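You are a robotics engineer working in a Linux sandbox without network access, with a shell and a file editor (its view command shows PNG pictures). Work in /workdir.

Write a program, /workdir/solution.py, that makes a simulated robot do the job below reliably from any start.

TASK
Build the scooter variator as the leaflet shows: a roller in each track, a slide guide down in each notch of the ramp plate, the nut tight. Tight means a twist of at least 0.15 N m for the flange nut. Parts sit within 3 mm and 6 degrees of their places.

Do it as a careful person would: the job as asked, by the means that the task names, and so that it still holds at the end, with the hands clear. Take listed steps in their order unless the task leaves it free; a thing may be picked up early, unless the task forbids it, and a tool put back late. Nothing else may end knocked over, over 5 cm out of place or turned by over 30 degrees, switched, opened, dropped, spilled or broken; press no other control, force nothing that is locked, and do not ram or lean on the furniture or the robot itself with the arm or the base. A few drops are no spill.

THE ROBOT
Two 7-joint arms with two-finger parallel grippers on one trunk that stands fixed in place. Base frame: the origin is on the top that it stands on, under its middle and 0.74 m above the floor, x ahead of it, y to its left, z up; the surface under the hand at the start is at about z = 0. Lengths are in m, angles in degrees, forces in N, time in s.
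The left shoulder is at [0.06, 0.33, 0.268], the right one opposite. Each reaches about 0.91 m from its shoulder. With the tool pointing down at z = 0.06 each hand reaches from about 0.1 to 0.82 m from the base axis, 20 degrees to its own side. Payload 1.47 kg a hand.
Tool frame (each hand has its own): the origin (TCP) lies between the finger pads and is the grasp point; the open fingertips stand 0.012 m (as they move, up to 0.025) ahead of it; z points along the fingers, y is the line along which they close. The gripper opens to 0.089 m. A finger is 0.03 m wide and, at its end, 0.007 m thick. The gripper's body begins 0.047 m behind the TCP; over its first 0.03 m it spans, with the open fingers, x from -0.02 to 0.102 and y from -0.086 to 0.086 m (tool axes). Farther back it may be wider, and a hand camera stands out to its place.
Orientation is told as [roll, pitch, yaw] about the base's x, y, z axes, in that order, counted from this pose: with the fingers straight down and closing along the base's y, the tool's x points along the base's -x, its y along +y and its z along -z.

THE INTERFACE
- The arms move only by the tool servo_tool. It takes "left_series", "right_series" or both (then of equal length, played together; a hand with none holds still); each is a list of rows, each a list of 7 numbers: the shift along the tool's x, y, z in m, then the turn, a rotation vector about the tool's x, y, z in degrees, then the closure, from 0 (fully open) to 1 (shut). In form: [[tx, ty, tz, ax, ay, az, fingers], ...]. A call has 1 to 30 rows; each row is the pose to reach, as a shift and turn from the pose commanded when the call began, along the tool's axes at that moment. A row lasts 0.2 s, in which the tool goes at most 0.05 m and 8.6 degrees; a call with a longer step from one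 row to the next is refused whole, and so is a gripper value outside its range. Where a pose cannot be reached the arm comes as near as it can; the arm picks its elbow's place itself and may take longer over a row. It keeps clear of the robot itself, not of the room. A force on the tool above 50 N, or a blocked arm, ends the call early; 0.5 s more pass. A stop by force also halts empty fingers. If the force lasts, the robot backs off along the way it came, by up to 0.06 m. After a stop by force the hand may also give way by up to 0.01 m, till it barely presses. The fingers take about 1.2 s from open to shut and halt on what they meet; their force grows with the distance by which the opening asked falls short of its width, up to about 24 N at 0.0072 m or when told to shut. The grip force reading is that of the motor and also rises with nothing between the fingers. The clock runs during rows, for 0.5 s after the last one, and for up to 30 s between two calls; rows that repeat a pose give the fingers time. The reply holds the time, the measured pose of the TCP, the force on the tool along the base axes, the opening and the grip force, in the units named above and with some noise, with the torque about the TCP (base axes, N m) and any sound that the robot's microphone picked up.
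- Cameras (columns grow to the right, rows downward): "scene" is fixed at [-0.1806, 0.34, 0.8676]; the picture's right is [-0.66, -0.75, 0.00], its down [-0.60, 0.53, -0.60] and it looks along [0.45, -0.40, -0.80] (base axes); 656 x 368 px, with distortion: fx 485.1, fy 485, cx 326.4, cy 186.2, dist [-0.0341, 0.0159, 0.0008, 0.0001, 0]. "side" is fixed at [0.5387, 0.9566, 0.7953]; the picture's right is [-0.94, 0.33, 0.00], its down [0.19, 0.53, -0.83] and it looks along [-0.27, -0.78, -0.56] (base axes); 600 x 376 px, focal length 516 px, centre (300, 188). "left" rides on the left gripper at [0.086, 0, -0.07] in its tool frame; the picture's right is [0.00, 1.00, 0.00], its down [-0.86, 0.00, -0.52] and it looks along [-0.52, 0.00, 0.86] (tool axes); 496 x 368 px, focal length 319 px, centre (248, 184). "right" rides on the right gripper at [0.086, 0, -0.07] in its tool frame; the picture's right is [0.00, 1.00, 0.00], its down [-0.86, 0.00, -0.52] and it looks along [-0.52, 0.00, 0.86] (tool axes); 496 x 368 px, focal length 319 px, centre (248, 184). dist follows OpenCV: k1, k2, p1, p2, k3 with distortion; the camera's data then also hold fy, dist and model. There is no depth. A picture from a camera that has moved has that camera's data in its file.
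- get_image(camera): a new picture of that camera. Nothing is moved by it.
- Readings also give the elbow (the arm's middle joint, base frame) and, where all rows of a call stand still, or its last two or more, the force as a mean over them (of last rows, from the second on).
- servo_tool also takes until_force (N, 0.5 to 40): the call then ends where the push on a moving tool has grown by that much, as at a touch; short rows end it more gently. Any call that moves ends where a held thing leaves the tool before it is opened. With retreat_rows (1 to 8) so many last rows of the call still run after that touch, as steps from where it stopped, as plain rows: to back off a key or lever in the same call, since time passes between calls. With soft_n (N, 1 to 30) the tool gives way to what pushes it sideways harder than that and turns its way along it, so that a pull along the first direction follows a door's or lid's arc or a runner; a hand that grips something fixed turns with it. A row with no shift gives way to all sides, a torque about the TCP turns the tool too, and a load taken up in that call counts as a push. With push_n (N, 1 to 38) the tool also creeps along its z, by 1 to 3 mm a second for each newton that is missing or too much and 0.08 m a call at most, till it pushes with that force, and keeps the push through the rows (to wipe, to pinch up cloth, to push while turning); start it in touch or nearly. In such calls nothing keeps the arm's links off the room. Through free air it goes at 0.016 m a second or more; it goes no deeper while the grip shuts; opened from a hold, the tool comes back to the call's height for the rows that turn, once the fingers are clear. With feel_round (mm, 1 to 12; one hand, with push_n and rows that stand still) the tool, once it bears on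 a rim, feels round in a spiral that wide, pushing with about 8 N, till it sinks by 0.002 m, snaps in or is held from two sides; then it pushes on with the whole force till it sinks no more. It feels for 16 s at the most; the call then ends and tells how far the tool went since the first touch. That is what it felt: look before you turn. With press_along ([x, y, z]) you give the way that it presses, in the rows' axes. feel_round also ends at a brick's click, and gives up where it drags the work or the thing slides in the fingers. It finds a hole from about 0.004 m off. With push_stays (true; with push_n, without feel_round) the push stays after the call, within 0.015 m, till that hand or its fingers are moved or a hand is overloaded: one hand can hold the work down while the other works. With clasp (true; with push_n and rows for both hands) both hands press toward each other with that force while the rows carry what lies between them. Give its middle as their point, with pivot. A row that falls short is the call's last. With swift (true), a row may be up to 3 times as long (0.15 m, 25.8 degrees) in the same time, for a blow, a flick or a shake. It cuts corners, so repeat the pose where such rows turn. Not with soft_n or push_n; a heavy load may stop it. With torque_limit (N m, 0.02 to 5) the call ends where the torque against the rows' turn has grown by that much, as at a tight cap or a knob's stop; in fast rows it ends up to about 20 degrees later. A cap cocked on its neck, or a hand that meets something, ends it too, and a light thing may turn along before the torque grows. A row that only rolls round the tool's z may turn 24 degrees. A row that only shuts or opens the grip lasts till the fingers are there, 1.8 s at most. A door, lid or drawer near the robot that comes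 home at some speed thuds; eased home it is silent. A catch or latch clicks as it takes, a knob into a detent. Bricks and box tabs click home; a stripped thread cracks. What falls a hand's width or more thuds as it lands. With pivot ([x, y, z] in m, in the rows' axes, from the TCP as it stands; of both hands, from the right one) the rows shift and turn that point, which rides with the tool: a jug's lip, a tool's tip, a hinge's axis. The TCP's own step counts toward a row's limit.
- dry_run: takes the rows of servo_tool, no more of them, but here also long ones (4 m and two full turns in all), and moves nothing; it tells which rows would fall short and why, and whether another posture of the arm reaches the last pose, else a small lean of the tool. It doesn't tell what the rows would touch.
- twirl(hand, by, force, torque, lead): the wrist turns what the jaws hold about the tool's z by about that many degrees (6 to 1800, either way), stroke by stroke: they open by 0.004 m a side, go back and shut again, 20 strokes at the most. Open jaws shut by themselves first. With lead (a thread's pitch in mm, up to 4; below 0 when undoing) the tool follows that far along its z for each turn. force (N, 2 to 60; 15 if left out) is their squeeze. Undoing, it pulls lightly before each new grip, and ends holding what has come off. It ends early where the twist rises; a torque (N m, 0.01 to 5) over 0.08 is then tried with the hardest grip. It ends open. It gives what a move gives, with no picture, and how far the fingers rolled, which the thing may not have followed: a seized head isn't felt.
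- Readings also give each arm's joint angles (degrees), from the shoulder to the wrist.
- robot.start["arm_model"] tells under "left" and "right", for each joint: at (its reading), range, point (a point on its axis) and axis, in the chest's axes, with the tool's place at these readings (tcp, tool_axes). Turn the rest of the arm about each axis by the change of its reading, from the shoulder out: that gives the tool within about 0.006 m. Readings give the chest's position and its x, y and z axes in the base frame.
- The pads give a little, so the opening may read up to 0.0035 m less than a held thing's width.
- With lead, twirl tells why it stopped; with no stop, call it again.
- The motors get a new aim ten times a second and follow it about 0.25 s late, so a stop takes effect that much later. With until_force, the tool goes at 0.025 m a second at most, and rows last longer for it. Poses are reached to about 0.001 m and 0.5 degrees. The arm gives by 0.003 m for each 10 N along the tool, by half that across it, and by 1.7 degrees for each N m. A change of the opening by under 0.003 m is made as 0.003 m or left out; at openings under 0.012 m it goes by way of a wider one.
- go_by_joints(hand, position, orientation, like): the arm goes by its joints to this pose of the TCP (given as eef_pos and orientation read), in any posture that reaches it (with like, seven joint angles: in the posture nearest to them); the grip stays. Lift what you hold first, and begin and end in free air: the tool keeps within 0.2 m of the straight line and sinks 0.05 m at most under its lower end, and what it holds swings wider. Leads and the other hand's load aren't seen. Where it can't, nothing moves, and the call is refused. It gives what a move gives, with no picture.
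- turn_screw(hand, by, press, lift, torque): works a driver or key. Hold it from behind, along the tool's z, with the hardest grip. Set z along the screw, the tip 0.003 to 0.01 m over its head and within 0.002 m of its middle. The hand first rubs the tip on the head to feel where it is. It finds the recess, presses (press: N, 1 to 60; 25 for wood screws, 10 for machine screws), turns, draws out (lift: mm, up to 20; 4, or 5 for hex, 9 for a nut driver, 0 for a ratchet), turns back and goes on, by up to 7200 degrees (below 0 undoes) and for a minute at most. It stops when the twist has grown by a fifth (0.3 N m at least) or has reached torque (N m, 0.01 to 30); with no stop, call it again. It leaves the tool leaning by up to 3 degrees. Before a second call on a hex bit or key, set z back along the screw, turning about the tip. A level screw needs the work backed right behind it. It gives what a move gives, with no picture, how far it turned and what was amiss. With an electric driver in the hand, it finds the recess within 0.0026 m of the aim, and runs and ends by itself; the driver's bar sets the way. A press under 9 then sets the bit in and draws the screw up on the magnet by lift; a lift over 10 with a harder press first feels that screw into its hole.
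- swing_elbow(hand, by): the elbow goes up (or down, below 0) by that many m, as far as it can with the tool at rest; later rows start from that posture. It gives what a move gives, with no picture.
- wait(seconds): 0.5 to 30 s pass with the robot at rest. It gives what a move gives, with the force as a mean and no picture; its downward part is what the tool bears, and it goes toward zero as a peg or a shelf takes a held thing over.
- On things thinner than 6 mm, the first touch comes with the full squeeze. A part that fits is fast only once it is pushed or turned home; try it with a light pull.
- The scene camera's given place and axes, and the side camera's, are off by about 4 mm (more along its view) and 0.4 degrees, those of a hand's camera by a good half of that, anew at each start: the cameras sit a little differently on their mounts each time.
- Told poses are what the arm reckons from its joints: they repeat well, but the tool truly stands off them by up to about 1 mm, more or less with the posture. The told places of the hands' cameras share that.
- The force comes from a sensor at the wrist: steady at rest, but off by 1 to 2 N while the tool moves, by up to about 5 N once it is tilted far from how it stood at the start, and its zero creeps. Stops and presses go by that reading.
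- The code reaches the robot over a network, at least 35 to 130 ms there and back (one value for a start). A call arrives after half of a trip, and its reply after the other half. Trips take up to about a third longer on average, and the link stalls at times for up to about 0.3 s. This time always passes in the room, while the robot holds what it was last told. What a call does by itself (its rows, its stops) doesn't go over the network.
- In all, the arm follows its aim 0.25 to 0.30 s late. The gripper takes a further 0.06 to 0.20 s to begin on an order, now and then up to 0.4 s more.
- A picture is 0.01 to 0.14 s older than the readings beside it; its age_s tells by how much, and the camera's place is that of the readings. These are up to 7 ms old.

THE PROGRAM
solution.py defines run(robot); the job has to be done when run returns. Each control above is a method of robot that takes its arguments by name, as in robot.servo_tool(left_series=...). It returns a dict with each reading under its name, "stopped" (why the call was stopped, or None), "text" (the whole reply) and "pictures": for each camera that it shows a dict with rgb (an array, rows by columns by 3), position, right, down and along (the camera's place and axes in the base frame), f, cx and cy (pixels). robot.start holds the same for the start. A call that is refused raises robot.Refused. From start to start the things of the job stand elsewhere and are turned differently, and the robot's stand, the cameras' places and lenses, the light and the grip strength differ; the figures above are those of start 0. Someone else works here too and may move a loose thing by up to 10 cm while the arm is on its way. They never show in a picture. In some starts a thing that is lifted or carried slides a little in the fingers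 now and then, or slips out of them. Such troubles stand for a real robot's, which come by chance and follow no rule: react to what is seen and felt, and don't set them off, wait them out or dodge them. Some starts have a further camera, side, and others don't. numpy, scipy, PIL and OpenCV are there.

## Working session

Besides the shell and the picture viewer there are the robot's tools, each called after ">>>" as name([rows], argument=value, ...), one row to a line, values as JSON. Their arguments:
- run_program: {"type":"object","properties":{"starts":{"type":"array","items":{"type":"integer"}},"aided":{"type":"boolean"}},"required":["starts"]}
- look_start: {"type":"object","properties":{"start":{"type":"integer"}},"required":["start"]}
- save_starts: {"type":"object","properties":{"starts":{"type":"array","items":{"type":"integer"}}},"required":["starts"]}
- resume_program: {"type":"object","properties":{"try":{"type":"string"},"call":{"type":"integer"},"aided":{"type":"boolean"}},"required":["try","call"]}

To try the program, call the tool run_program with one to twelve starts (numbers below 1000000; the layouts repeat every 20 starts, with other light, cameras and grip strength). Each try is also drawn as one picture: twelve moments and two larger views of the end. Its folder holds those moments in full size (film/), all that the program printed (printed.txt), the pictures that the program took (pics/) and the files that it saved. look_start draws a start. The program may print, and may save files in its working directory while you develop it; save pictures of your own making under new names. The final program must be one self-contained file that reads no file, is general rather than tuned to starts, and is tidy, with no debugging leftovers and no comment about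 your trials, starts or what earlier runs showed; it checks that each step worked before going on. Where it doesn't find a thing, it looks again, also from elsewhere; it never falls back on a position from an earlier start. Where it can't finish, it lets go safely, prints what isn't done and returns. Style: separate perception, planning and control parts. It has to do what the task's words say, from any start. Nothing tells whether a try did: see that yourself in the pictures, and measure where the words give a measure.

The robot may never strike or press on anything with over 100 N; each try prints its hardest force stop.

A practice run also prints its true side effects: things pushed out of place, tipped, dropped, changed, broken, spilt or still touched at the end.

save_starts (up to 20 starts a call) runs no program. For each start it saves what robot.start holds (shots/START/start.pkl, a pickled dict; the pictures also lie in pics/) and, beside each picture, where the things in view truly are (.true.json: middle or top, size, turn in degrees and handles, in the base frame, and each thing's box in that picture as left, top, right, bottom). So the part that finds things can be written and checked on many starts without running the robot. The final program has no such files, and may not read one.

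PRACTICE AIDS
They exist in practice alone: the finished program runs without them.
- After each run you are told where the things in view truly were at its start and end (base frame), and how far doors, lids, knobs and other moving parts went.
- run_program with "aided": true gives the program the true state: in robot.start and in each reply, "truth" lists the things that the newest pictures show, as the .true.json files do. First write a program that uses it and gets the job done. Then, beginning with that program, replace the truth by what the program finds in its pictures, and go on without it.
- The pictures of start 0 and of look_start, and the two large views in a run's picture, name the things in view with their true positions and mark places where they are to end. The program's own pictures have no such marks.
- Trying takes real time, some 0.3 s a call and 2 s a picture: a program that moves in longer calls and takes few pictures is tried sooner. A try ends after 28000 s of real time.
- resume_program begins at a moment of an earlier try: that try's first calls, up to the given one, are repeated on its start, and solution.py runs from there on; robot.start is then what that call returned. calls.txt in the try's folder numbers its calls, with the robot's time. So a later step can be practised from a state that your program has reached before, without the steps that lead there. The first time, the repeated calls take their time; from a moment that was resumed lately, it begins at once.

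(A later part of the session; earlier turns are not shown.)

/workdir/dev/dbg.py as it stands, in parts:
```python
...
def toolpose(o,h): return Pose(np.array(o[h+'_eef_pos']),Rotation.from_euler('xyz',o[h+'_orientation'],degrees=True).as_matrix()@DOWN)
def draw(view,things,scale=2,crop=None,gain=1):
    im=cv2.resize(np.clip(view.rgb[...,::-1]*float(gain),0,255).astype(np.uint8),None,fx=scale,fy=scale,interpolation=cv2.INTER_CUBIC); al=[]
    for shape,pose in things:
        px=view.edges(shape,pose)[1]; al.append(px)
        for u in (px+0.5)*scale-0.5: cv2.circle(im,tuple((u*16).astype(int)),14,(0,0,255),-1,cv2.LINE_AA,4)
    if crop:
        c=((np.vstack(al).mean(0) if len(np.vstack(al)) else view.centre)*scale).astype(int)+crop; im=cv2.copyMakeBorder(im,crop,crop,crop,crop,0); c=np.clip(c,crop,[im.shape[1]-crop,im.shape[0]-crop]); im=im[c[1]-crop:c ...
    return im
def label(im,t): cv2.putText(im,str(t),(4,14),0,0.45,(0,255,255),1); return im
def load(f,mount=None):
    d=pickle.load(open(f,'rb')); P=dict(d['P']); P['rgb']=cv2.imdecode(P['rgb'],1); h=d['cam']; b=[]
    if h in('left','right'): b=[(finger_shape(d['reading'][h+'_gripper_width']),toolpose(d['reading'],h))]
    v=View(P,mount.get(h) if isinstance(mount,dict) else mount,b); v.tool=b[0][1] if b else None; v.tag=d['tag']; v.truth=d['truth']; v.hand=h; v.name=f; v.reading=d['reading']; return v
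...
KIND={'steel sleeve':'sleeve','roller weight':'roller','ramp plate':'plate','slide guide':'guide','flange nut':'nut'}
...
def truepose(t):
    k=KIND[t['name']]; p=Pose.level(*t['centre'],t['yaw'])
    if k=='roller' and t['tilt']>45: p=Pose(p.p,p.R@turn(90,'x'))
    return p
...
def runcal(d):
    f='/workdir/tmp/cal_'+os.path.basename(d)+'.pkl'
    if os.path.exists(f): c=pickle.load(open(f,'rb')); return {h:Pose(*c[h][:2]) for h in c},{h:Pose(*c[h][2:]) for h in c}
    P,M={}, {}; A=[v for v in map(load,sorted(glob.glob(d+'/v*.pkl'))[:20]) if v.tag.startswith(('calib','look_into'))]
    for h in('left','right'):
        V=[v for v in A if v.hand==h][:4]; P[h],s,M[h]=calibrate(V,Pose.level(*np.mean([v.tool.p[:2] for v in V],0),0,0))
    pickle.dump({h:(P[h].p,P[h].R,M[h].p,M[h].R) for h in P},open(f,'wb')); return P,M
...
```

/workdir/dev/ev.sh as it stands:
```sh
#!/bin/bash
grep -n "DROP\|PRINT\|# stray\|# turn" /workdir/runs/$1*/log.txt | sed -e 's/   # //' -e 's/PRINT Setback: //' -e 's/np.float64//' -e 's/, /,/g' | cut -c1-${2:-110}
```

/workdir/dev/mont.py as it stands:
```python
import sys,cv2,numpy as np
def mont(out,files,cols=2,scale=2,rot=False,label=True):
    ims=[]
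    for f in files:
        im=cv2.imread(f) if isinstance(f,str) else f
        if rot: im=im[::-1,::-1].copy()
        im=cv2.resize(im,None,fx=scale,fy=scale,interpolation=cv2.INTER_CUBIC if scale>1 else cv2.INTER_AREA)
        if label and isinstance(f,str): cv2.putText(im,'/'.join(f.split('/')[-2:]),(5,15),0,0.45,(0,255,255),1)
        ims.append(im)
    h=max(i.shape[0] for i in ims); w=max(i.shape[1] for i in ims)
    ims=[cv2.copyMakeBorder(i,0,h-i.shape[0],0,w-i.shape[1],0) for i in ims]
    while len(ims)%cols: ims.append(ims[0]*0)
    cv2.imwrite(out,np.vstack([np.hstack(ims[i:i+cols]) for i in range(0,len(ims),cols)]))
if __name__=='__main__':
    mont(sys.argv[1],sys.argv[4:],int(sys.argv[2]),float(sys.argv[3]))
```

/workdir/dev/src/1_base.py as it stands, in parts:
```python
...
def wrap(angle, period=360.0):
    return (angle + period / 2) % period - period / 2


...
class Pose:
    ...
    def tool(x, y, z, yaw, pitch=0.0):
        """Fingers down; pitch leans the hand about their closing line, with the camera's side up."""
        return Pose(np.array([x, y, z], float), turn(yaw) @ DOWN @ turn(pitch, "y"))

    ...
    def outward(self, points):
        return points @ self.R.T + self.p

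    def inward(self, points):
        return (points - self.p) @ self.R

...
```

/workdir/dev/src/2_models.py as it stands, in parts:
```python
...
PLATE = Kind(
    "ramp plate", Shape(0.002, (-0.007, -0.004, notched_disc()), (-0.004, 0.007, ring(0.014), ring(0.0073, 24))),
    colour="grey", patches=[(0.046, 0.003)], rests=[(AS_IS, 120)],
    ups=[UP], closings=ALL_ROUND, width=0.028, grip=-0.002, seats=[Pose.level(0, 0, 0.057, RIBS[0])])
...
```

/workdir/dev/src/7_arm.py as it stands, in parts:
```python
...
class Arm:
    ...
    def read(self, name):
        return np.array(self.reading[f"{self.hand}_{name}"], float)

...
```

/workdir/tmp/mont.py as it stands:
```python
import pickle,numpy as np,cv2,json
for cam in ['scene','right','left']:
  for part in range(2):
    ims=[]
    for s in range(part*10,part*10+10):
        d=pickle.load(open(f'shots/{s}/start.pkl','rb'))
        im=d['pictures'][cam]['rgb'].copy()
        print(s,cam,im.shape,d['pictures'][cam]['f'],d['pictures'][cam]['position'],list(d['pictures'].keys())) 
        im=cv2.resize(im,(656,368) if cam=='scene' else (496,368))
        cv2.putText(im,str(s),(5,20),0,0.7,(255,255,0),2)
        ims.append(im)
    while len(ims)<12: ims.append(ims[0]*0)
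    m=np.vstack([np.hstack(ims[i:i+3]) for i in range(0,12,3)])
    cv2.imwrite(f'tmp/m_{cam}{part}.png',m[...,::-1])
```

```bash
cd /workdir && cat dev/lg.sh && dev/lg.sh 031_start19 370 462 230
```

```text
#!/bin/bash
# lg.sh run from to : compact log
grep -n "" /workdir/runs/$1*/log.txt | sed -n "$2,$3p" | grep -v "# off" | sed -e 's/J\[[^]]*\]//' -e 's/t=[0-9.]* //' -e "s/{'until_force': \([0-9]*\)}/uf\1/" -e 's/, /,/g' -e 's/  */ /g' | cut -c1-${4:-150}
371:232 servo r [0.2417,-0.4108,0.1171] [0.3,0.0,-167.3] F[-0.4,0.6,-2.0] w=0.0281 
373:233 go_by r [0.2419,-0.4112,0.1577] [0.0,0.1,-178.0] F[-0.3,0.3,-1.9] w=0.0281 
374:234 go_by r [0.308,-0.459,0.1591] [17.3,5.7,-150.1] F[-0.5,0.2,-1.7] w=0.0281 
375:235 go_by r [0.392,-0.4653,0.1844] [33.9,1.6,-119.9] F[-0.5,0.1,-1.9] w=0.0281 
376:236 go_by r [0.4685,-0.4222,0.2185] [44.2,-10.0,-89.9] F[-0.5,0.2,-1.0] w=0.0281 
377:237 go_by r [0.5164,-0.3377,0.2478] [46.4,-24.5,-59.2] F[-0.5,0.1,-2.0] w=0.0281 
378:238 go_by r [0.5191,-0.2348,0.2595] [37.9,-37.7,-23.1] F[-0.6,0.4,-2.1] w=0.0281 
379:239 go_by r [0.4806,-0.1435,0.2477] [18.6,-41.8,20.8] F[-0.5,0.3,-1.7] w=0.0281 
380:240 go_by r [0.416,-0.0889,0.2192] [1.8,-33.6,61.7] F[-0.4,0.1,-2.3] w=0.0281 
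381:241 go_by r [0.3498,-0.0797,0.1834] [-4.0,-18.0,93.5] F[-0.2,0.1,-1.9] w=0.0281 
382:242 go_by r [0.3044,-0.1106,0.1563] [-0.1,-0.1,120.1] F[-0.4,0.5,-1.6] w=0.0281 
383:243 go_by r [0.3046,-0.1106,0.1278] [-0.1,-0.2,119.9] F[-0.4,0.7,-2.0] w=0.0281 
384:244 servo r [0.3046,-0.1107,0.1161] [-0.1,-0.2,119.9] F[-0.3,0.2,-1.8] w=0.0281 
386:245 picture 62 right line_up
387: # held ramp plate [ 0.1 -0.3 22.4] d[-1.4,0.1,-0.4] r[0.0,-1.4,-0.9] 0.42
388:246 servo r [0.3052,-0.1102,0.1084] [0.1,1.5,119.1] F[-0.6,0.2,-1.8] w=0.0281 uf8 
390:247 servo r [0.3048,-0.11,0.0788] [0.0,1.5,119.2] F[-1.0,1.2,0.7] w=0.0281 uf6 
392:248 servo r [0.3049,-0.1101,0.0778] [0.0,1.5,119.2] F[-0.5,0.4,0.1] w=0.0343 
393:249 servo r [0.3051,-0.1104,0.1354] [0.0,1.5,119.2] F[-0.3,0.1,0.0] w=0.0343 
395:250 go_by r [0.305,-0.1104,0.1354] [-0.1,0.1,87.0] F[-0.5,0.4,0.1] w=0.0343 
396:251 picture 63 right look_into_pulley
397:252 go_by r [0.3052,-0.1101,0.1351] [-0.1,0.0,177.0] F[-0.6,0.2,0.2] w=0.0343 
398:253 picture 64 right look_into_pulley
399: # seated ramp plate d[-0.0,0.2,0.3] r[0.0,0.1,1.3] 0.4
400:254 go_by r [0.33,-0.3603,0.32] [-0.1,-0.2,109.9] F[-0.4,0.4,-0.1] w=0.0343 
401:255 go_by l [0.4427,0.1529,0.1156] [0.0,-0.1,-119.9] F[0.0,-0.1,0.0] w=0.0208 
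402:256 servo l [0.4421,0.1514,0.1155] [0.0,-0.1,-119.9] F[0.0,0.0,0.1] w=0.0281 
403:257 picture 65 left examine slide guide
404: # locate slide guide [442.5,152.3,8.5] [0.0,0.0,1.7] 0.65
405: # settle slide guide 0.62
406:258 go_by l [0.4422,0.1522,0.1231] [-0.1,-0.2,-178.2] F[-0.2,-0.1,-0.1] w=0.0281 
407:259 servo l [0.4421,0.1526,0.0622] [-0.1,-0.2,-178.1] F[-0.3,0.2,0.1] w=0.0281 uf8 
409:260 picture 66 left examine slide guide
410: # locate slide guide [442.4,152.0,8.6] [-0.9,-0.5,2.1] 0.62
411: # settle slide guide 0.7
412:261 servo l [0.4424,0.1523,0.0486] [0.0,-0.1,-178.6] F[-0.1,-0.1,0.1] w=0.0281 
414:262 servo l [0.442,0.1516,0.0354] [0.0,-0.1,-178.6] F[-0.3,0.1,0.0] w=0.0281 uf6 
416:263 servo l [0.442,0.1516,0.0354] [0.0,-0.1,-178.6] F[-0.2,-0.1,0.2] w=0.0161 
417:264 picture 67 left take slide guide
418: # grip slide guide [ 0. 0. 26.9] d[0.1,0.2,0.0] r[-0.0,-0.0,-0.0] 0.68
419:265 servo l [0.4415,0.152,0.0556] [0.0,-0.1,-178.6] F[-0.1,-0.2,0.0] w=0.0161 uf15 
421:266 servo l [0.4423,0.152,0.1224] [0.0,-0.1,-178.6] F[-0.2,-0.2,0.1] w=0.0161 
423:267 go_by l [0.3277,-0.1455,0.1224] [-0.1,-0.1,119.5] F[-0.1,0.0,0.0] w=0.0161 
424:268 servo l [0.3269,-0.1463,0.105] [-0.1,-0.1,119.5] F[-0.2,0.0,0.0] w=0.0161 
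426:269 picture 68 left line_up
427: # held slide guide [ 0.1 0.2 26.9] d[-0.0,-0.3,0.4] r[0.0,0.0,0.0] 0.6
428:270 servo l [0.3259,-0.1468,0.0972] [0.0,-0.1,118.7] F[-0.1,-0.3,0.0] w=0.0161 uf8 
430:271 servo l [0.3259,-0.1464,0.0882] [-0.1,-0.3,118.8] F[-0.3,0.0,1.9] w=0.0161 uf10 stopped in row 9 (left hand): the force on the tool changed by as much as was asked; the commanded pose now lies on the row's line,as far alon
432:272 servo l [0.3264,-0.1465,0.0857] [-0.2,0.0,118.6] F[-0.8,2.1,8.8] w=0.0161 {'push_n': 8,'feel_round': 2} 
433:273 servo l [0.3242,-0.1458,0.1029] [-0.1,-0.1,118.5] F[-0.3,-0.2,0.0] w=0.0161 
435:274 picture 69 left line_up
436: # held slide guide [ 0.1 -0.1 27.3] d[0.0,0.1,-0.4] r[-0.0,-0.0,-0.0] 0.58
437:275 servo l [0.3241,-0.1456,0.0936] [-0.1,-0.2,118.5] F[-0.3,-0.1,0.0] w=0.0161 uf8 
439:276 servo l [0.3245,-0.1465,0.0947] [-0.1,-0.1,118.5] F[-0.2,-0.2,-0.2] w=0.0161 
441:277 servo l [0.3257,-0.1459,0.0945] [-0.1,-0.1,118.5] F[-0.2,-0.2,0.1] w=0.0161 
443:278 servo l [0.3263,-0.1469,0.0879] [-0.1,-0.1,118.5] F[-0.4,0.6,2.5] w=0.0161 uf10 stopped in row 8 (left hand): the force on the tool changed by as much as was asked; the commanded pose now lies on the row's line,as far alon
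445:279 servo l [0.3275,-0.1474,0.0866] [0.3,-0.7,118.8] F[-0.8,0.3,3.3] w=0.0161 {'push_n': 8,'feel_round': 3} stopped in row 2 (left hand): it sank and bears again,or is held from two sides; the commanded pose is now the measure
446:280 servo l [0.3257,-0.146,0.103] [0.3,-0.8,118.7] F[-0.1,0.2,0.0] w=0.0161 
448:281 picture 70 left line_up
449: # held slide guide [ 0.1 0.1 26.9] d[-0.0,-0.2,-0.6] r[-0.0,-0.0,0.0] 0.41
450:282 servo l [0.325,-0.146,0.0944] [0.3,-0.7,118.7] F[0.0,-0.1,0.3] w=0.0161 uf8 
452:283 servo l [0.3254,-0.1469,0.0945] [0.3,-0.7,118.7] F[0.0,0.0,0.0] w=0.0161 
454:284 servo l [0.3254,-0.1469,0.0945] [0.3,-0.7,118.7] F[0.0,-0.2,0.0] w=0.0161 
456:285 servo l [0.3263,-0.1463,0.0878] [0.3,-0.6,118.7] F[0.4,-0.5,3.2] w=0.0161 uf10 stopped in row 8 (left hand): the force on the tool changed by as much as was asked; the commanded pose now lies on the row's line,as far along
458:286 servo l [0.3242,-0.1405,0.0865] [0.4,0.0,120.0] F[-0.1,-6.2,8.7] w=0.0161 {'push_n': 8,'feel_round': 4} 
459: # PRINT Setback: the slide guide doesn't go down into its place.
460:287 servo l [0.3254,-0.135,0.1175] [0.1,-1.1,120.2] F[-0.4,-0.1,0.0] w=0.0161 
462:288 go_by l [0.2751,-0.2504,0.1223] [-0.1,-1.0,90.3] F[-0.1,0.4,0.0] w=0.0161 
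```

```bash
cd /workdir && ls dev && cat dev/mk.sh && cat dev/hook*.py 2>/dev/null | head -120; cat dev/dbg.py
```

```text
a1.py
c1.py
dbg.py
drops.py
drops2.py
e1.py
e2.py
e3.py
e4.py
e5.py
e6.py
e7.py
e8.py
e9.py
ed.py
ev.sh
fitgeo.py
geo.py
hook.py
inhand.py
k0.py
lg.sh
lib0.py
mk.sh
model0.py
mont.py
raw.py
rep.py
res.py
shim.py
src
#!/bin/bash
cd /workdir; cat dev/src/[1-9]*.py > solution.py
[ "$1" = final ] || cat dev/shim.py dev/hook.py $1 >> solution.py
python3 -c "import solution" && wc -l solution.py
_run=run
def _fmt(p): return f"{(p.p*1e3).round(1).tolist()} {Rotation.from_matrix(p.R).as_euler('xyz',degrees=True).round(1).tolist()}"
def run(robot):
    robot=Logged(robot); G=globals()
    def say(*a): robot.f.write('   # '+' '.join(map(str,a))+'\n'); robot.f.flush()
    def hook(name,fn):
        old=G[name]
        def new(*a,**k):
            r=old(*a,**k)
            try: fn(r,*a,**k)
            except Exception as e: say('hook',name,repr(e))
            return r
        G[name]=new
    def rel(a,b): return f"d{((a.p-b.p)*1e3).round(1).tolist()} r{Rotation.from_matrix(a.R@b.R.T).as_rotvec(degrees=True).round(1).tolist()}"
    hook('identify',lambda r,views,kind,*a,**k: len(views)<5 and say('locate' if len(views)<3 else 'stray',kind.name,_fmt(r.pose),round(r.score,2)))
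    hook('settle',lambda r,*a: say('settle',r.kind.name,round(r.score,2)))
    hook('refit_held',lambda r,view,held,tool,lifted: say('held' if lifted else 'grip',held.kind.name,(held.pose.p*1e3).round(1),rel(r.pose,held.pose),round(r.score,2)))
    hook('refit_seated',lambda r,views,kind,seat,*a: say('seated',kind.name,rel(r.pose,seat),round(r.score,2)))
    hook('plan_turn',lambda r,*a: say('turn',r and (r.arm.hand,_fmt(r.tool),round(r.width,4),r.play,r.turning)))
    hook('find_pulley',lambda r,*a: say('pulley',_fmt(r[0]),round(r[1],2)))
    hook('calibrate',lambda r,*a: say('calib',_fmt(r[0]),round(r[1],2)))
    G['print']=lambda *a: (say('PRINT',*a),__builtins__['print'](*a) if isinstance(__builtins__,dict) else __builtins__.print(*a))
    def tagged(cls,name):
        old=getattr(cls,name)
        def new(self,*a,**k):
            before=robot.tag; robot.tag=name+''.join(' '+getattr(x,'kind',x).name for x in a if isinstance(x,(Kind,Part)))
            try: return old(self,*a,**k)
            finally: robot.tag=before
        setattr(cls,name,new)
    for n in [n for n in vars(Job) if not n.startswith('_') and callable(vars(Job)[n]) and not isinstance(vars(Job)[n],staticmethod)]: tagged(Job,n)
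    om=Arm.move
    def move(self,pose,*a,**k):
        r=om(self,pose,*a,**k); say('off',((self.pose.p-pose.p)*1e3).round(1).tolist()); return r
    Arm.move=move
    ou=Bench.map_table
    def update(self,*a,**k):
        ou(self,*a,**k); say('loose',[(p.kind.name[:6],(p.pose.p*1e3).round().astype(int).tolist(),float(round(p.score,2))) for p in self.loose])
    Bench.map_table=update
    _run(robot)
import sys,os,glob,pickle,time,numpy as np,cv2
sys.path.insert(0,'/workdir/dev')
from mont import mont
np.set_printoptions(precision=4,suppress=True,linewidth=170)
for _f in sorted(glob.glob('/workdir/dev/src/[1-8]*.py')): exec(compile(open(_f).read(),_f,'exec'))
def toolpose(o,h): return Pose(np.array(o[h+'_eef_pos']),Rotation.from_euler('xyz',o[h+'_orientation'],degrees=True).as_matrix()@DOWN)
def draw(view,things,scale=2,crop=None,gain=1):
    im=cv2.resize(np.clip(view.rgb[...,::-1]*float(gain),0,255).astype(np.uint8),None,fx=scale,fy=scale,interpolation=cv2.INTER_CUBIC); al=[]
    for shape,pose in things:
        px=view.edges(shape,pose)[1]; al.append(px)
        for u in (px+0.5)*scale-0.5: cv2.circle(im,tuple((u*16).astype(int)),14,(0,0,255),-1,cv2.LINE_AA,4)
    if crop:
        c=((np.vstack(al).mean(0) if len(np.vstack(al)) else view.centre)*scale).astype(int)+crop; im=cv2.copyMakeBorder(im,crop,crop,crop,crop,0); c=np.clip(c,crop,[im.shape[1]-crop,im.shape[0]-crop]); im=im[c[1]-crop:c[1]+crop,c[0]-crop:c[0]+crop].copy()
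    return im
def label(im,t): cv2.putText(im,str(t),(4,14),0,0.45,(0,255,255),1); return im
def load(f,mount=None):
    d=pickle.load(open(f,'rb')); P=dict(d['P']); P['rgb']=cv2.imdecode(P['rgb'],1); h=d['cam']; b=[]
    if h in('left','right'): b=[(finger_shape(d['reading'][h+'_gripper_width']),toolpose(d['reading'],h))]
    v=View(P,mount.get(h) if isinstance(mount,dict) else mount,b); v.tool=b[0][1] if b else None; v.tag=d['tag']; v.truth=d['truth']; v.hand=h; v.name=f; v.reading=d['reading']; return v
def loadall(d,tag='',mount=None): return [v for v in (load(f,mount) for f in sorted(glob.glob(d+'/v*.pkl'))) if v.tag.startswith(tag)]
def sheet(V,out='tmp/a.png',cols=4,scale=1): mont(out,[label(np.ascontiguousarray(v.rgb[:368,:496,::-1]),v.name[5:]+' '+v.tag) for v in V],cols,scale)
KIND={'steel sleeve':'sleeve','roller weight':'roller','ramp plate':'plate','slide guide':'guide','flange nut':'nut'}
KD={'sleeve':SLEEVE,'roller':ROLLER,'plate':PLATE,'guide':GUIDE,'nut':NUT}; SH={k:v.shape for k,v in KD.items()}
def truepose(t):
    k=KIND[t['name']]; p=Pose.level(*t['centre'],t['yaw'])
    if k=='roller' and t['tilt']>45: p=Pose(p.p,p.R@turn(90,'x'))
    return p
def truths(V):
    T={}
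    for v in V:
        for t in v.truth or []:
            if t['name'] in KIND: T[(t['name'],tuple(t['centre']))]=(KIND[t['name']],truepose(t))
    return list(T.values())
RUNS=sorted(glob.glob('/workdir/runs/01[234]_*'))
def cal(d):
    c=pickle.load(open('/workdir/tmp/cal.pkl','rb'))[d]; return {h:Pose(*c[h][:2]) for h in c},{h:Pose(*c[h][2:]) for h in c}
def runcal(d):
    f='/workdir/tmp/cal_'+os.path.basename(d)+'.pkl'
    if os.path.exists(f): c=pickle.load(open(f,'rb')); return {h:Pose(*c[h][:2]) for h in c},{h:Pose(*c[h][2:]) for h in c}
    P,M={}, {}; A=[v for v in map(load,sorted(glob.glob(d+'/v*.pkl'))[:20]) if v.tag.startswith(('calib','look_into'))]
    for h in('left','right'):
        V=[v for v in A if v.hand==h][:4]; P[h],s,M[h]=calibrate(V,Pose.level(*np.mean([v.tool.p[:2] for v in V],0),0,0))
    pickle.dump({h:(P[h].p,P[h].R,M[h].p,M[h].R) for h in P},open(f,'wb')); return P,M
import re,types
def offjob(d,line=None,tags=('look_over','survey')):
    """A Job for planning offline, with the bench of the run's last survey before this log line."""
    n=int(d.split('start')[-1]); st=pickle.load(open(f'/workdir/shots/{n%20}/start.pkl','rb'))
    job=Job(types.SimpleNamespace(start=st,Refused=KeyError)); P,Mt=runcal(d); L=open(d+'/log.txt').read().splitlines()[:line]
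    pics=[int(m[1]) for l in L if (m:=re.match(r'\d+ picture (\d+) \w+ (look_over|survey)',l))]; last=[pics.pop()]
    while pics and last[-1]-pics[-1]==1: last.append(pics.pop())
    job.bench.pulley=P['left']
    for a in job.arms:
        job.pulley[a]=P[a.hand]; a.mount=Mt[a.hand]; s=a.chain.side; a.aim=Pose.tool(0.33,s*0.36,0.32,-110*s)
        a.reading=dict(st); a.reading.update({a.hand+'_joint angles':a.chain.solve(a.aim),a.hand+'_eef_pos':a.aim.p,a.hand+'_orientation':[0,0,-110*s],a.hand+'_gripper_width':0.03})
    job.views=[load(d+f'/v{i:03d}.pkl',Mt) for i in last]
    return job
def why(arm,joints,balls):
    pts,_,R=arm.chain.forward(joints); links,lr=arm.chain.balls(joints); hand=pts[:,7:]+balls[:,:3]@R.transpose(0,2,1); obs=arm.planner.obstacles()+[TABLE,arm.planner.own_column]; out=[]
    for name,c,r in (('link',links[:,1:],lr[1:]),('hand',hand,balls[:,3])):
        g=np.array([(distances([o],c)-r).min(0) for o in (obs[:-1] if name=='link' else obs)]); i,j=np.unravel_index(g.argmin(),g.shape); out.append(f'{name}{j} ob{i}/{len(obs)} {g.min()*1e3:.0f}')
    return out
```

```bash
cd /workdir && cat > tmp/u1.py <<'EOF'
exec(open('dev/dbg.py').read())
d='runs/031_start19'
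P,M=runcal(d)
ims=[]
for i in (62,63,64,68,69,70):
    v=load(d+f'/v{i:03d}.pkl',M)
    print(i,v.tag,[ (t['name'],np.round(np.array(t['centre'])*1e3,1).tolist(),t['yaw'],t.get('tilt')) for t in v.truth if t['name'] in ('ramp plate','slide guide') or 'pulley' in t['name'] or 'variator' in t['name']])
    im=cv2.resize(v.rgb[...,::-1],None,fx=1.3,fy=1.3,interpolation=cv2.INTER_CUBIC)
    ims.append(label(im,f'{i} {v.tag}'))
print({h:(P[h].p,P[h].yaw) for h in P})
mont('tmp/a.png',ims,3,1)
EOF
python3 tmp/u1.py
```

```text
62 line_up [('ramp plate', [304.0, -110.0, 94.0], 55.0, 5), ('slide guide', [346.0, -285.0, 9.0], 34.0, 0), ('slide guide', [442.0, 152.0, 9.0], 2.0, 0), ('slide guide', [330.0, 73.0, 9.0], -29.0, 0)]
63 look_into_pulley [('ramp plate', [305.0, -110.0, 57.0], 55.0, 0), ('slide guide', [346.0, -285.0, 9.0], 34.0, 0), ('slide guide', [442.0, 152.0, 9.0], 2.0, 0), ('slide guide', [330.0, 73.0, 9.0], -29.0, 0)]
64 look_into_pulley [('ramp plate', [305.0, -110.0, 57.0], 55.0, 0), ('slide guide', [346.0, -285.0, 9.0], 34.0, 0), ('slide guide', [442.0, 152.0, 9.0], 2.0, 0), ('slide guide', [330.0, 73.0, 9.0], -29.0, 0)]
68 line_up [('ramp plate', [305.0, -110.0, 57.0], 55.0, 0), ('slide guide', [346.0, -285.0, 9.0], 34.0, 0), ('slide guide', [327.0, -147.0, 78.0], -60.0, 0), ('slide guide', [330.0, 73.0, 9.0], -29.0, 0)]
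69 line_up [('ramp plate', [305.0, -110.0, 57.0], 56.0, 0), ('slide guide', [346.0, -285.0, 9.0], 34.0, 0), ('slide guide', [324.0, -146.0, 76.0], -61.0, 4), ('slide guide', [330.0, 73.0, 9.0], -29.0, 0)]
70 line_up [('ramp plate', [305.0, -110.0, 57.0], 57.0, 0), ('slide guide', [346.0, -285.0, 9.0], 34.0, 0), ('slide guide', [325.0, -145.0, 77.0], -61.0, 10), ('slide guide', [330.0, 73.0, 9.0], -29.0, 0)]
{'left': (array([ 0.3054, -0.11  ,  0.    ]), -0.18579180262692319), 'right': (array([ 0.3048, -0.1101,  0.    ]), 0.08393697726853588)}
```

View /workdir/tmp/a.png

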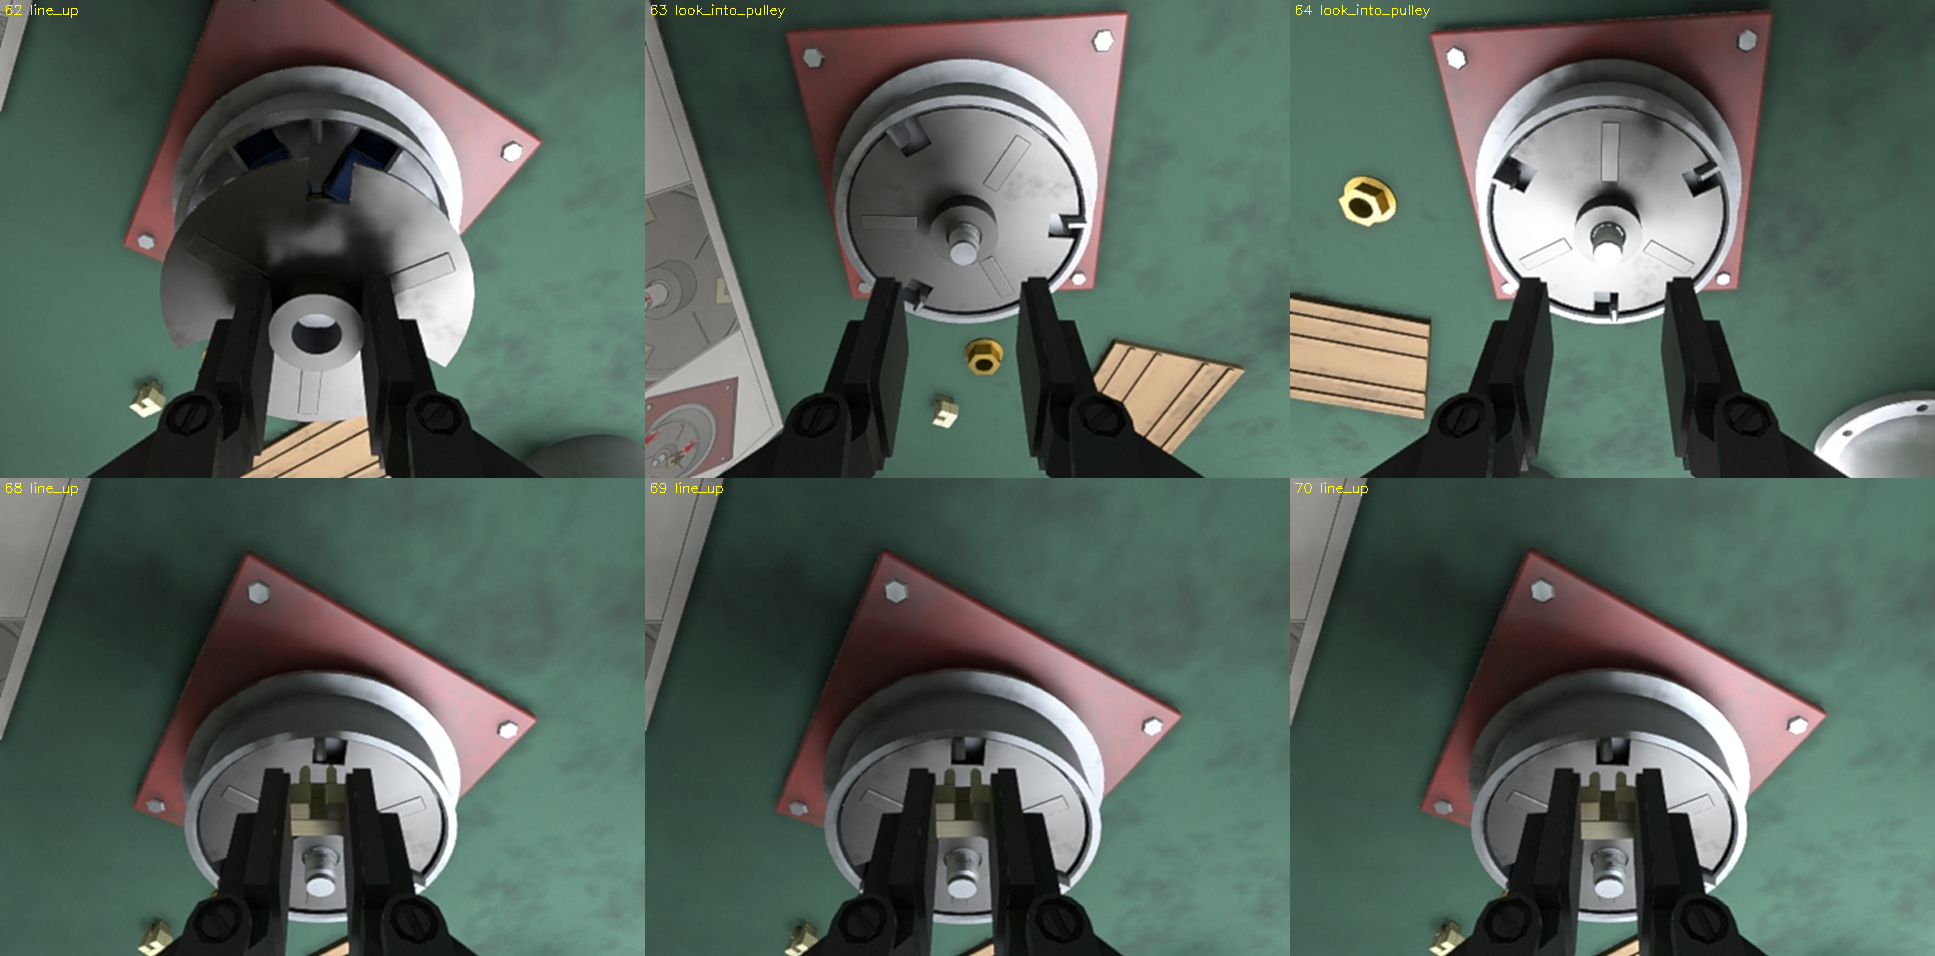

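```bash
cd /workdir && dev/lg.sh 031_start19 335 372 200; cat > tmp/u2.py <<'EOF'
exec(open('dev/dbg.py').read())
d='runs/031_start19'
P,M=runcal(d)
ims=[]
for i in (58,59,60,61,62):
    v=load(d+f'/v{i:03d}.pkl',M)
    T=[t for t in v.truth if t['name']=='ramp plate']
    print(i,v.tag,T)
    im=draw(v,[(PLATE.shape,truepose(t)) for t in T],scale=1.3)
    ims.append(label(im,f'{i} {v.tag}'))
mont('tmp/a.png',ims,3,1)
EOF
python3 tmp/u2.py
```

```text
335:211 picture 58 left look_into_pulley
336: # seated roller d[-0.4,-0.3,-0.1] r[-0.7,-0.3,-0.5] 0.5
337: # seated roller d[0.3,0.3,-0.3] r[-0.0,-0.7,0.1] 0.49
338: # seated roller d[-0.5,-0.3,-0.1] r[0.4,-0.3,3.9] 0.44
339: # seated roller d[0.0,0.1,-0.0] r[-0.7,-0.4,-0.9] 0.45
340: # seated roller d[-0.6,0.4,-0.1] r[0.0,0.1,-2.1] 0.5
341: # seated roller d[-0.0,0.6,-0.3] r[2.4,-1.4,-1.1] 0.49
342:212 go_by l [0.3292,0.3603,0.3203] [0.2,-0.3,-110.1] F[0.1,0.0,0.2] w=0.0208 
343:213 go_by r [0.2421,-0.4102,0.1146] [0.1,-0.1,60.1] F[-0.5,0.1,0.4] w=0.0208 
344:214 servo r [0.2421,-0.4101,0.1146] [0.1,-0.1,60.1] F[-0.4,0.1,0.3] w=0.04 
345:215 picture 59 right examine ramp plate
346: # locate ramp plate [243.0,-409.5,7.0] [0.0,0.0,12.8] 0.73
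347: # settle ramp plate 0.73
348:216 go_by r [0.3177,-0.3819,0.1465] [-3.4,-19.4,43.7] F[-0.7,0.1,0.1] w=0.04 
349:217 go_by r [0.376,-0.3833,0.1857] [4.0,-35.9,20.0] F[-0.6,0.2,0.1] w=0.04 
350:218 go_by r [0.4142,-0.4113,0.2134] [22.6,-42.2,-14.1] F[-0.7,0.3,0.5] w=0.04 
351:219 go_by r [0.4277,-0.4538,0.2203] [40.4,-36.1,-48.9] F[-0.8,-0.1,0.4] w=0.04 
352:220 go_by r [0.4157,-0.493,0.2025] [46.9,-22.2,-75.6] F[-0.7,0.3,0.6] w=0.04 
353:221 go_by r [0.3822,-0.5142,0.171] [42.6,-7.4,-98.4] F[-0.2,0.3,0.4] w=0.04 
354:222 go_by r [0.3344,-0.5067,0.1375] [31.3,2.7,-121.1] F[-0.4,0.4,0.4] w=0.04 
355:223 go_by r [0.2845,-0.4697,0.1168] [15.9,5.6,-145.2] F[-0.3,0.0,0.2] w=0.04 
356:224 go_by r [0.2425,-0.4097,0.1169] [0.2,0.0,-167.4] F[-0.2,0.2,0.3] w=0.04 
357:225 servo r [0.2428,-0.4096,0.0586] [0.1,0.1,-167.3] F[-0.4,0.2,-0.1] w=0.04 uf8 
359:226 picture 60 right examine ramp plate
360: # locate ramp plate [242.7,-409.9,7.8] [-0.1,-0.2,12.7] 0.75
361: # settle ramp plate 0.73
362:227 servo r [0.2418,-0.4107,0.0453] [0.1,0.0,-167.3] F[-0.1,0.4,0.4] w=0.04 
364:228 servo r [0.2425,-0.4101,0.0294] [0.1,0.1,-167.3] F[-0.4,0.3,0.1] w=0.04 uf6 
366:229 servo r [0.2424,-0.4101,0.0294] [0.1,0.1,-167.3] F[-0.3,-0.2,0.0] w=0.0281 
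367:230 picture 61 right take ramp plate
368: # grip ramp plate [-0.1 0. 22.4] d[0.1,-0.3,0.0] r[0.0,0.0,-0.0] 0.72
369:231 servo r [0.2419,-0.4099,0.0502] [-0.2,-0.1,-167.3] F[-0.4,0.2,-1.7] w=0.0281 uf15 
371:232 servo r [0.2417,-0.4108,0.1171] [0.3,0.0,-167.3] F[-0.4,0.6,-2.0] w=0.0281 
58 look_into_pulley [{'name': 'ramp plate', 'centre': [0.243, -0.41, 0.007], 'size': [0.097, 0.097, 0.014], 'yaw': 133.0, 'tilt': 0, 'foot_top_z': [0.0, 0.014]}]
59 examine ramp plate [{'name': 'ramp plate', 'centre': [0.243, -0.41, 0.007], 'size': [0.097, 0.097, 0.014], 'yaw': 133.0, 'tilt': 0, 'foot_top_z': [0.0, 0.014]}]
60 examine ramp plate [{'name': 'ramp plate', 'centre': [0.243, -0.41, 0.007], 'size': [0.097, 0.097, 0.014], 'yaw': 133.0, 'tilt': 0, 'foot_top_z': [0.0, 0.014]}]
61 take ramp plate [{'name': 'ramp plate', 'centre': [0.243, -0.41, 0.007], 'size': [0.097, 0.097, 0.014], 'yaw': 133.0, 'tilt': 0, 'foot_top_z': [0.0, 0.014]}]
62 line_up [{'name': 'ramp plate', 'centre': [0.304, -0.11, 0.094], 'size': [0.097, 0.097, 0.014], 'yaw': 55.0, 'tilt': 5, 'foot_top_z': [0.082, 0.107]}]
```

View /workdir/tmp/a.png

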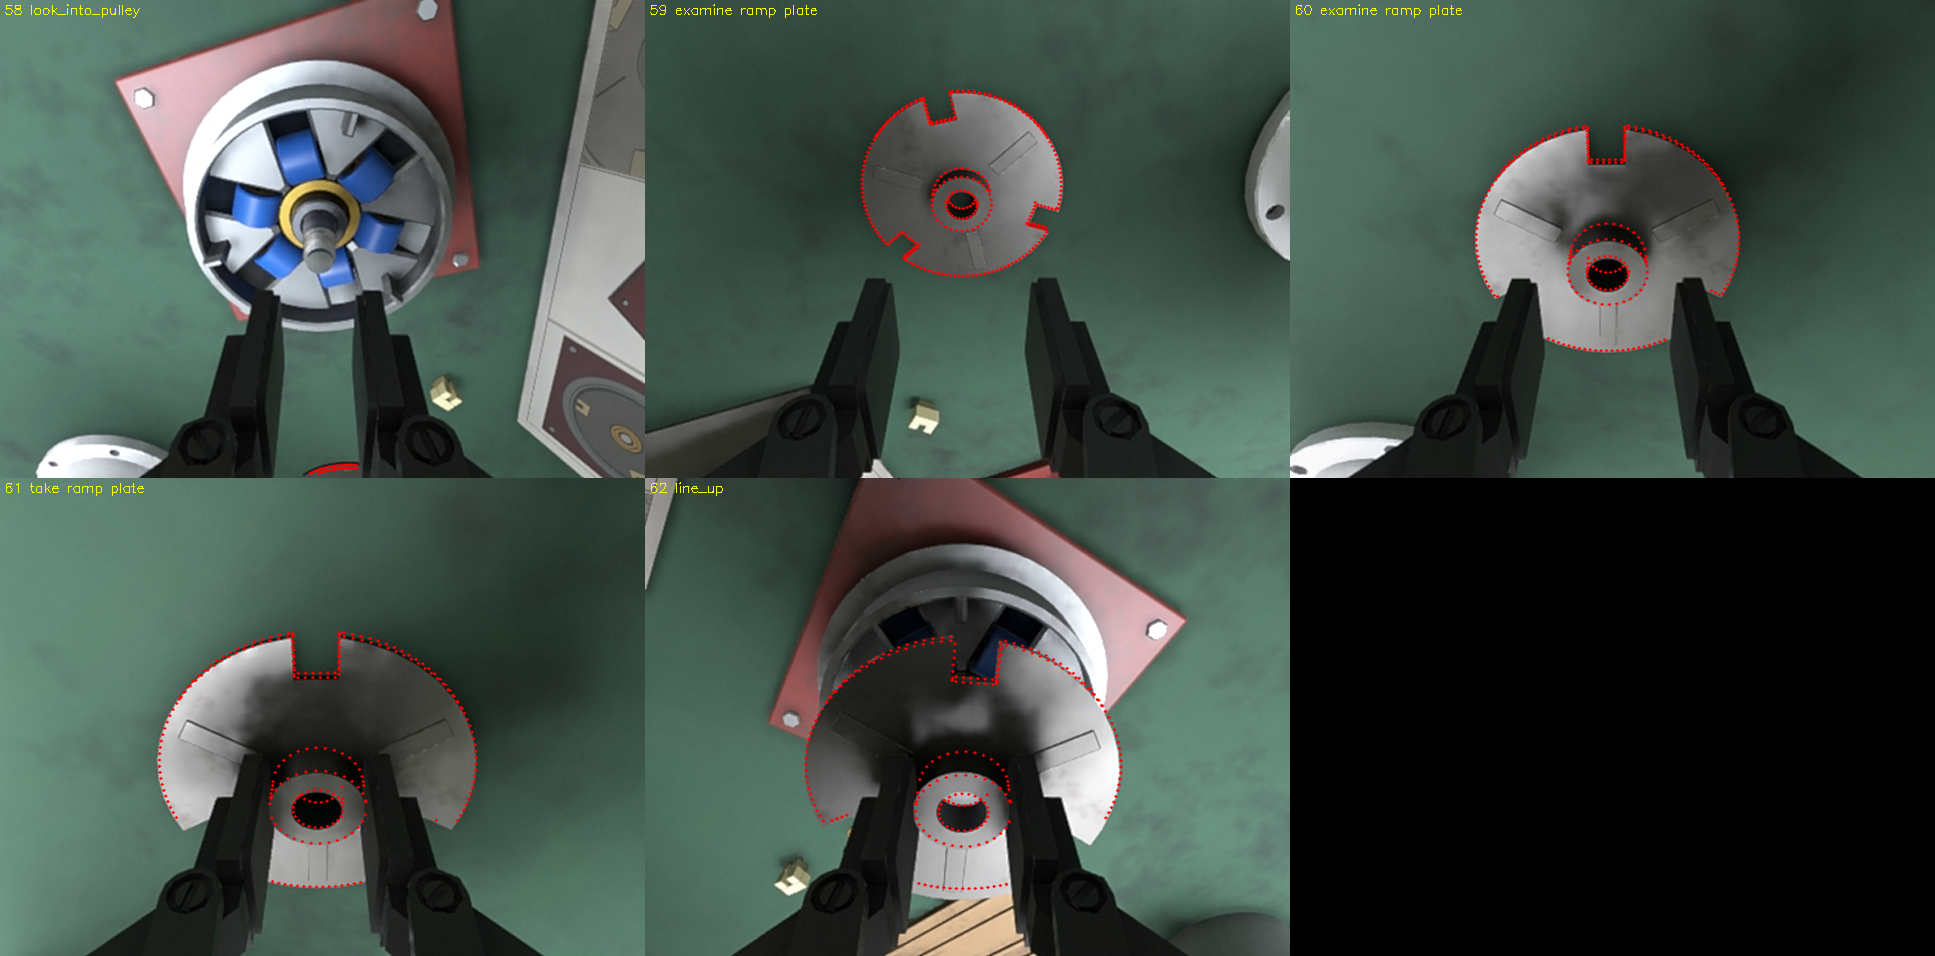

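```bash
cd /workdir && cat dev/inhand.py; ls runs | tr '\n' ' '; du -sh runs; cat > tmp/u3.py <<'EOF'
exec(open('dev/dbg.py').read())
import collections
rows=[]
for d in sorted(glob.glob('runs/0[23]*_start*')):
    if not os.path.exists(d+'/log.txt'): continue
    L=open(d+'/log.txt').read().splitlines()
    prev=None
    for n,l in enumerate(L):
        m=re.match(r'\d+ picture (\d+) (\w+) (line_up|take)',l)
        if not m: continue
        if m[3]=='take': prev='take'; continue
        firsttime=prev=='take'; prev='line'
        f=d+f'/v{int(m[1]):03d}.pkl'
        if not os.path.exists(f): continue
        D=pickle.load(open(f,'rb')); h=D['cam']; tool=toolpose(D['reading'],h)
        T=[t for t in D['truth'] or [] if t['name'] in KIND and np.linalg.norm(np.array(t['centre'])-tool.outward(np.array([0,0,0.025])))<0.02]
        if not T: continue
        t=T[0]; loc=tool.inward(np.array(t['centre']))
        rows.append((d[5:],int(m[1]),KIND[t['name']],firsttime,np.round(loc*1e3,1).tolist(),round(wrap(t['yaw']-tool.yaw,15),1),t['tilt'],L[n+1].split(']')[-1] if 'held' in L[n+1] else ''))
pickle.dump(rows,open('tmp/held_rows.pkl','wb'))
c=collections.Counter((r[2],r[3]) for r in rows); print(c)
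for r in rows:
    if r[3] and ((r[2]!='roller' and (r[6]>2 or abs(r[5])>1.6 and r[2]!='sleeve')) or abs(r[4][0])>1.6): print(r)
EOF
python3 tmp/u3.py
```

```text
exec(open('dev/dbg.py').read())
import re
for d in sorted(sum((glob.glob(f'runs/{a}*') for a in sys.argv[1:]),[])):
    out=[]; L=open(d+'/log.txt').read().splitlines()
    for i,l in enumerate(L):
        m=re.match(r'\d+ picture (\d+) \w+ line_up',l)
        if not m: continue
        D=pickle.load(open(d+f'/v{int(m[1]):03d}.pkl','rb'))
        h=re.match(r'   # held (\D+) \[(.*?)\] d\[(.*?)\].* ([\d.]+)$',L[i+1]); p0=np.array(h[2].split(),float); dd=np.array(eval(h[3]))
        T=toolpose(D['reading'],D['cam']); tip=T.outward(np.array([0,0,0.025]))
        for t in [t for t in D['truth'] if t['name'] in KIND and np.linalg.norm(t['centre']-tip)<0.02]:
            q=T.inward(np.array(t['centre']))*1e3-p0
            out.append(f"{m[1]}{h[1][:3]}(x{q[0]:.1f} z{q[2]:.1f} t{t['tilt']:.0f}|{dd[2]:.1f} {h[4]})")
    print(d[5:],' '.join(out))
002_start0 003_start0 004_start0 005_start0 006_start0 007_start0 008_start0 009_start0 010_start0 011_start0 012_start1 012_start4 013_start10 013_start11 013_start2 013_start3 013_start5 013_start6 013_start7 013_start8 013_start9 014_start13 014_start16 014_start18 014_start19 015_start0 015_start12 015_start14 016_start0 016_start12 017_start1 017_start14 017_start2 017_start3 018_start4 018_start5 018_start6 018_start7 018_start8 018_start9 019_start4 020_start10 020_start11 020_start13 020_start7 021_start7 022_start10 023_start7 024_start7 025_start15 025_start17 026_start15 027_start15 028_start16 028_start18 029_start16 029_start19 029_start2 029_start5 030_start16 030_start19 030_start2 030_start5 031_start0 031_start12 031_start15 031_start16 031_start17 031_start19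 3.0G	runs
Counter({('roller', True): 73, ('guide', True): 38, ('sleeve', True): 19, ('roller', False): 19, ('plate', True): 14, ('nut', True): 11, ('guide', False): 10, ('nut', False): 6})
('020_start11', 36, 'roller', True, [2.1, 0.7, 26.1], -0.2, 90, ' 0.69')
('020_start13', 48, 'roller', True, [1.8, 0.3, 26.5], -1.1, 90, ' 0.64')
('025_start15', 34, 'sleeve', True, [0.1, -0.2, 35.5], 1.3, 180, ' 0.6')
('028_start18', 193, 'roller', True, [1.8, -0.1, 27.0], 0.1, 90, ' 0.61')
('029_start2', 70, 'sleeve', True, [0.6, 0.7, 35.6], -1.4, 180, ' 0.44')
('030_start16', 31, 'sleeve', True, [-2.7, 0.7, 36.4], -6.0, 173, ' 0.42')
('030_start19', 128, 'sleeve', True, [-2.1, 0.0, 36.9], 4.7, 7, ' 0.43')
('030_start2', 58, 'sleeve', True, [0.0, -0.3, 36.4], -3.4, 180, ' 0.5')
('031_start12', 223, 'plate', True, [-2.0, 0.2, 24.8], -6.6, 0, ' 0.31')
('031_start15', 36, 'roller', True, [2.1, 0.1, 26.2], 2.1, 90, ' 0.84')
('031_start15', 48, 'roller', True, [2.0, 0.2, 26.2], 2.0, 90, ' 0.58')
('031_start17', 18, 'sleeve', True, [2.2, -0.1, 31.5], 5.9, 0, ' 0.63')
('031_start17', 42, 'roller', True, [1.9, -0.3, 27.1], -1.4, 90, ' 0.68')
('031_start19', 62, 'plate', True, [-0.8, 0.2, 22.1], -4.9, 5, ' 0.42')
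```

```bash
cd /workdir && dev/ev.sh 031_start12 | cut -c1-170 | head -60
```

```text
357:stopped (left hand): the held thing left the tool; the commanded pose is now the measured one.
424:a ramp plate doesn't sit in its place.
475:stray ramp plate [355.2,-10.4,56.7] [0.1,0.2,57.9] 0.49
493:the fingers missed the ramp plate.
544:stray ramp plate [355.5,-10.3,56.8] [0.4,-0.1,58.1] 0.4
556:the ramp plate isn't where it was seen.
607:stray ramp plate [355.3,-10.4,56.7] [0.2,0.1,57.9] 0.48
625:the fingers missed the ramp plate.
676:stray ramp plate [355.6,-10.5,56.8] [0.4,-0.0,57.9] 0.4
694:the fingers missed the ramp plate.
747:stray ramp plate [355.2,-10.3,57.1] [-0.1,-0.2,57.9] 0.46
765:the fingers missed the ramp plate.
816:stray ramp plate [355.6,-10.2,56.8] [0.2,-0.0,58.1] 0.4
924:the slide guide doesn't go down into its place.
1031:a slide guide doesn't sit in its place.
1085:stray slide guide [373.5,27.0,59.5] [-14.2,-1.5,61.5] 0.52
1086:stray slide guide [305.5,15.6,54.1] [24.4,85.8,-6.0] 0.12
1104:the fingers missed the slide guide.
1158:stray slide guide [374.3,27.3,59.8] [-17.4,-1.0,59.9] 0.52
1159:stray slide guide [311.8,25.7,51.5] [-178.9,0.1,141.7] 0.1
1160:stray slide guide [312.4,-15.9,64.7] [-44.4,60.5,132.3] 0.08
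1161:stray slide guide [357.4,-9.2,54.4] [63.0,-9.4,-56.8] 0.14
1227:the slide guide doesn't go down into its place.
1292:stray ramp plate [354.9,-10.2,56.8] [0.2,0.1,64.0] 0.49
1310:the fingers missed the ramp plate.
1567:PRINT The variator is built and its nut is tight.
```

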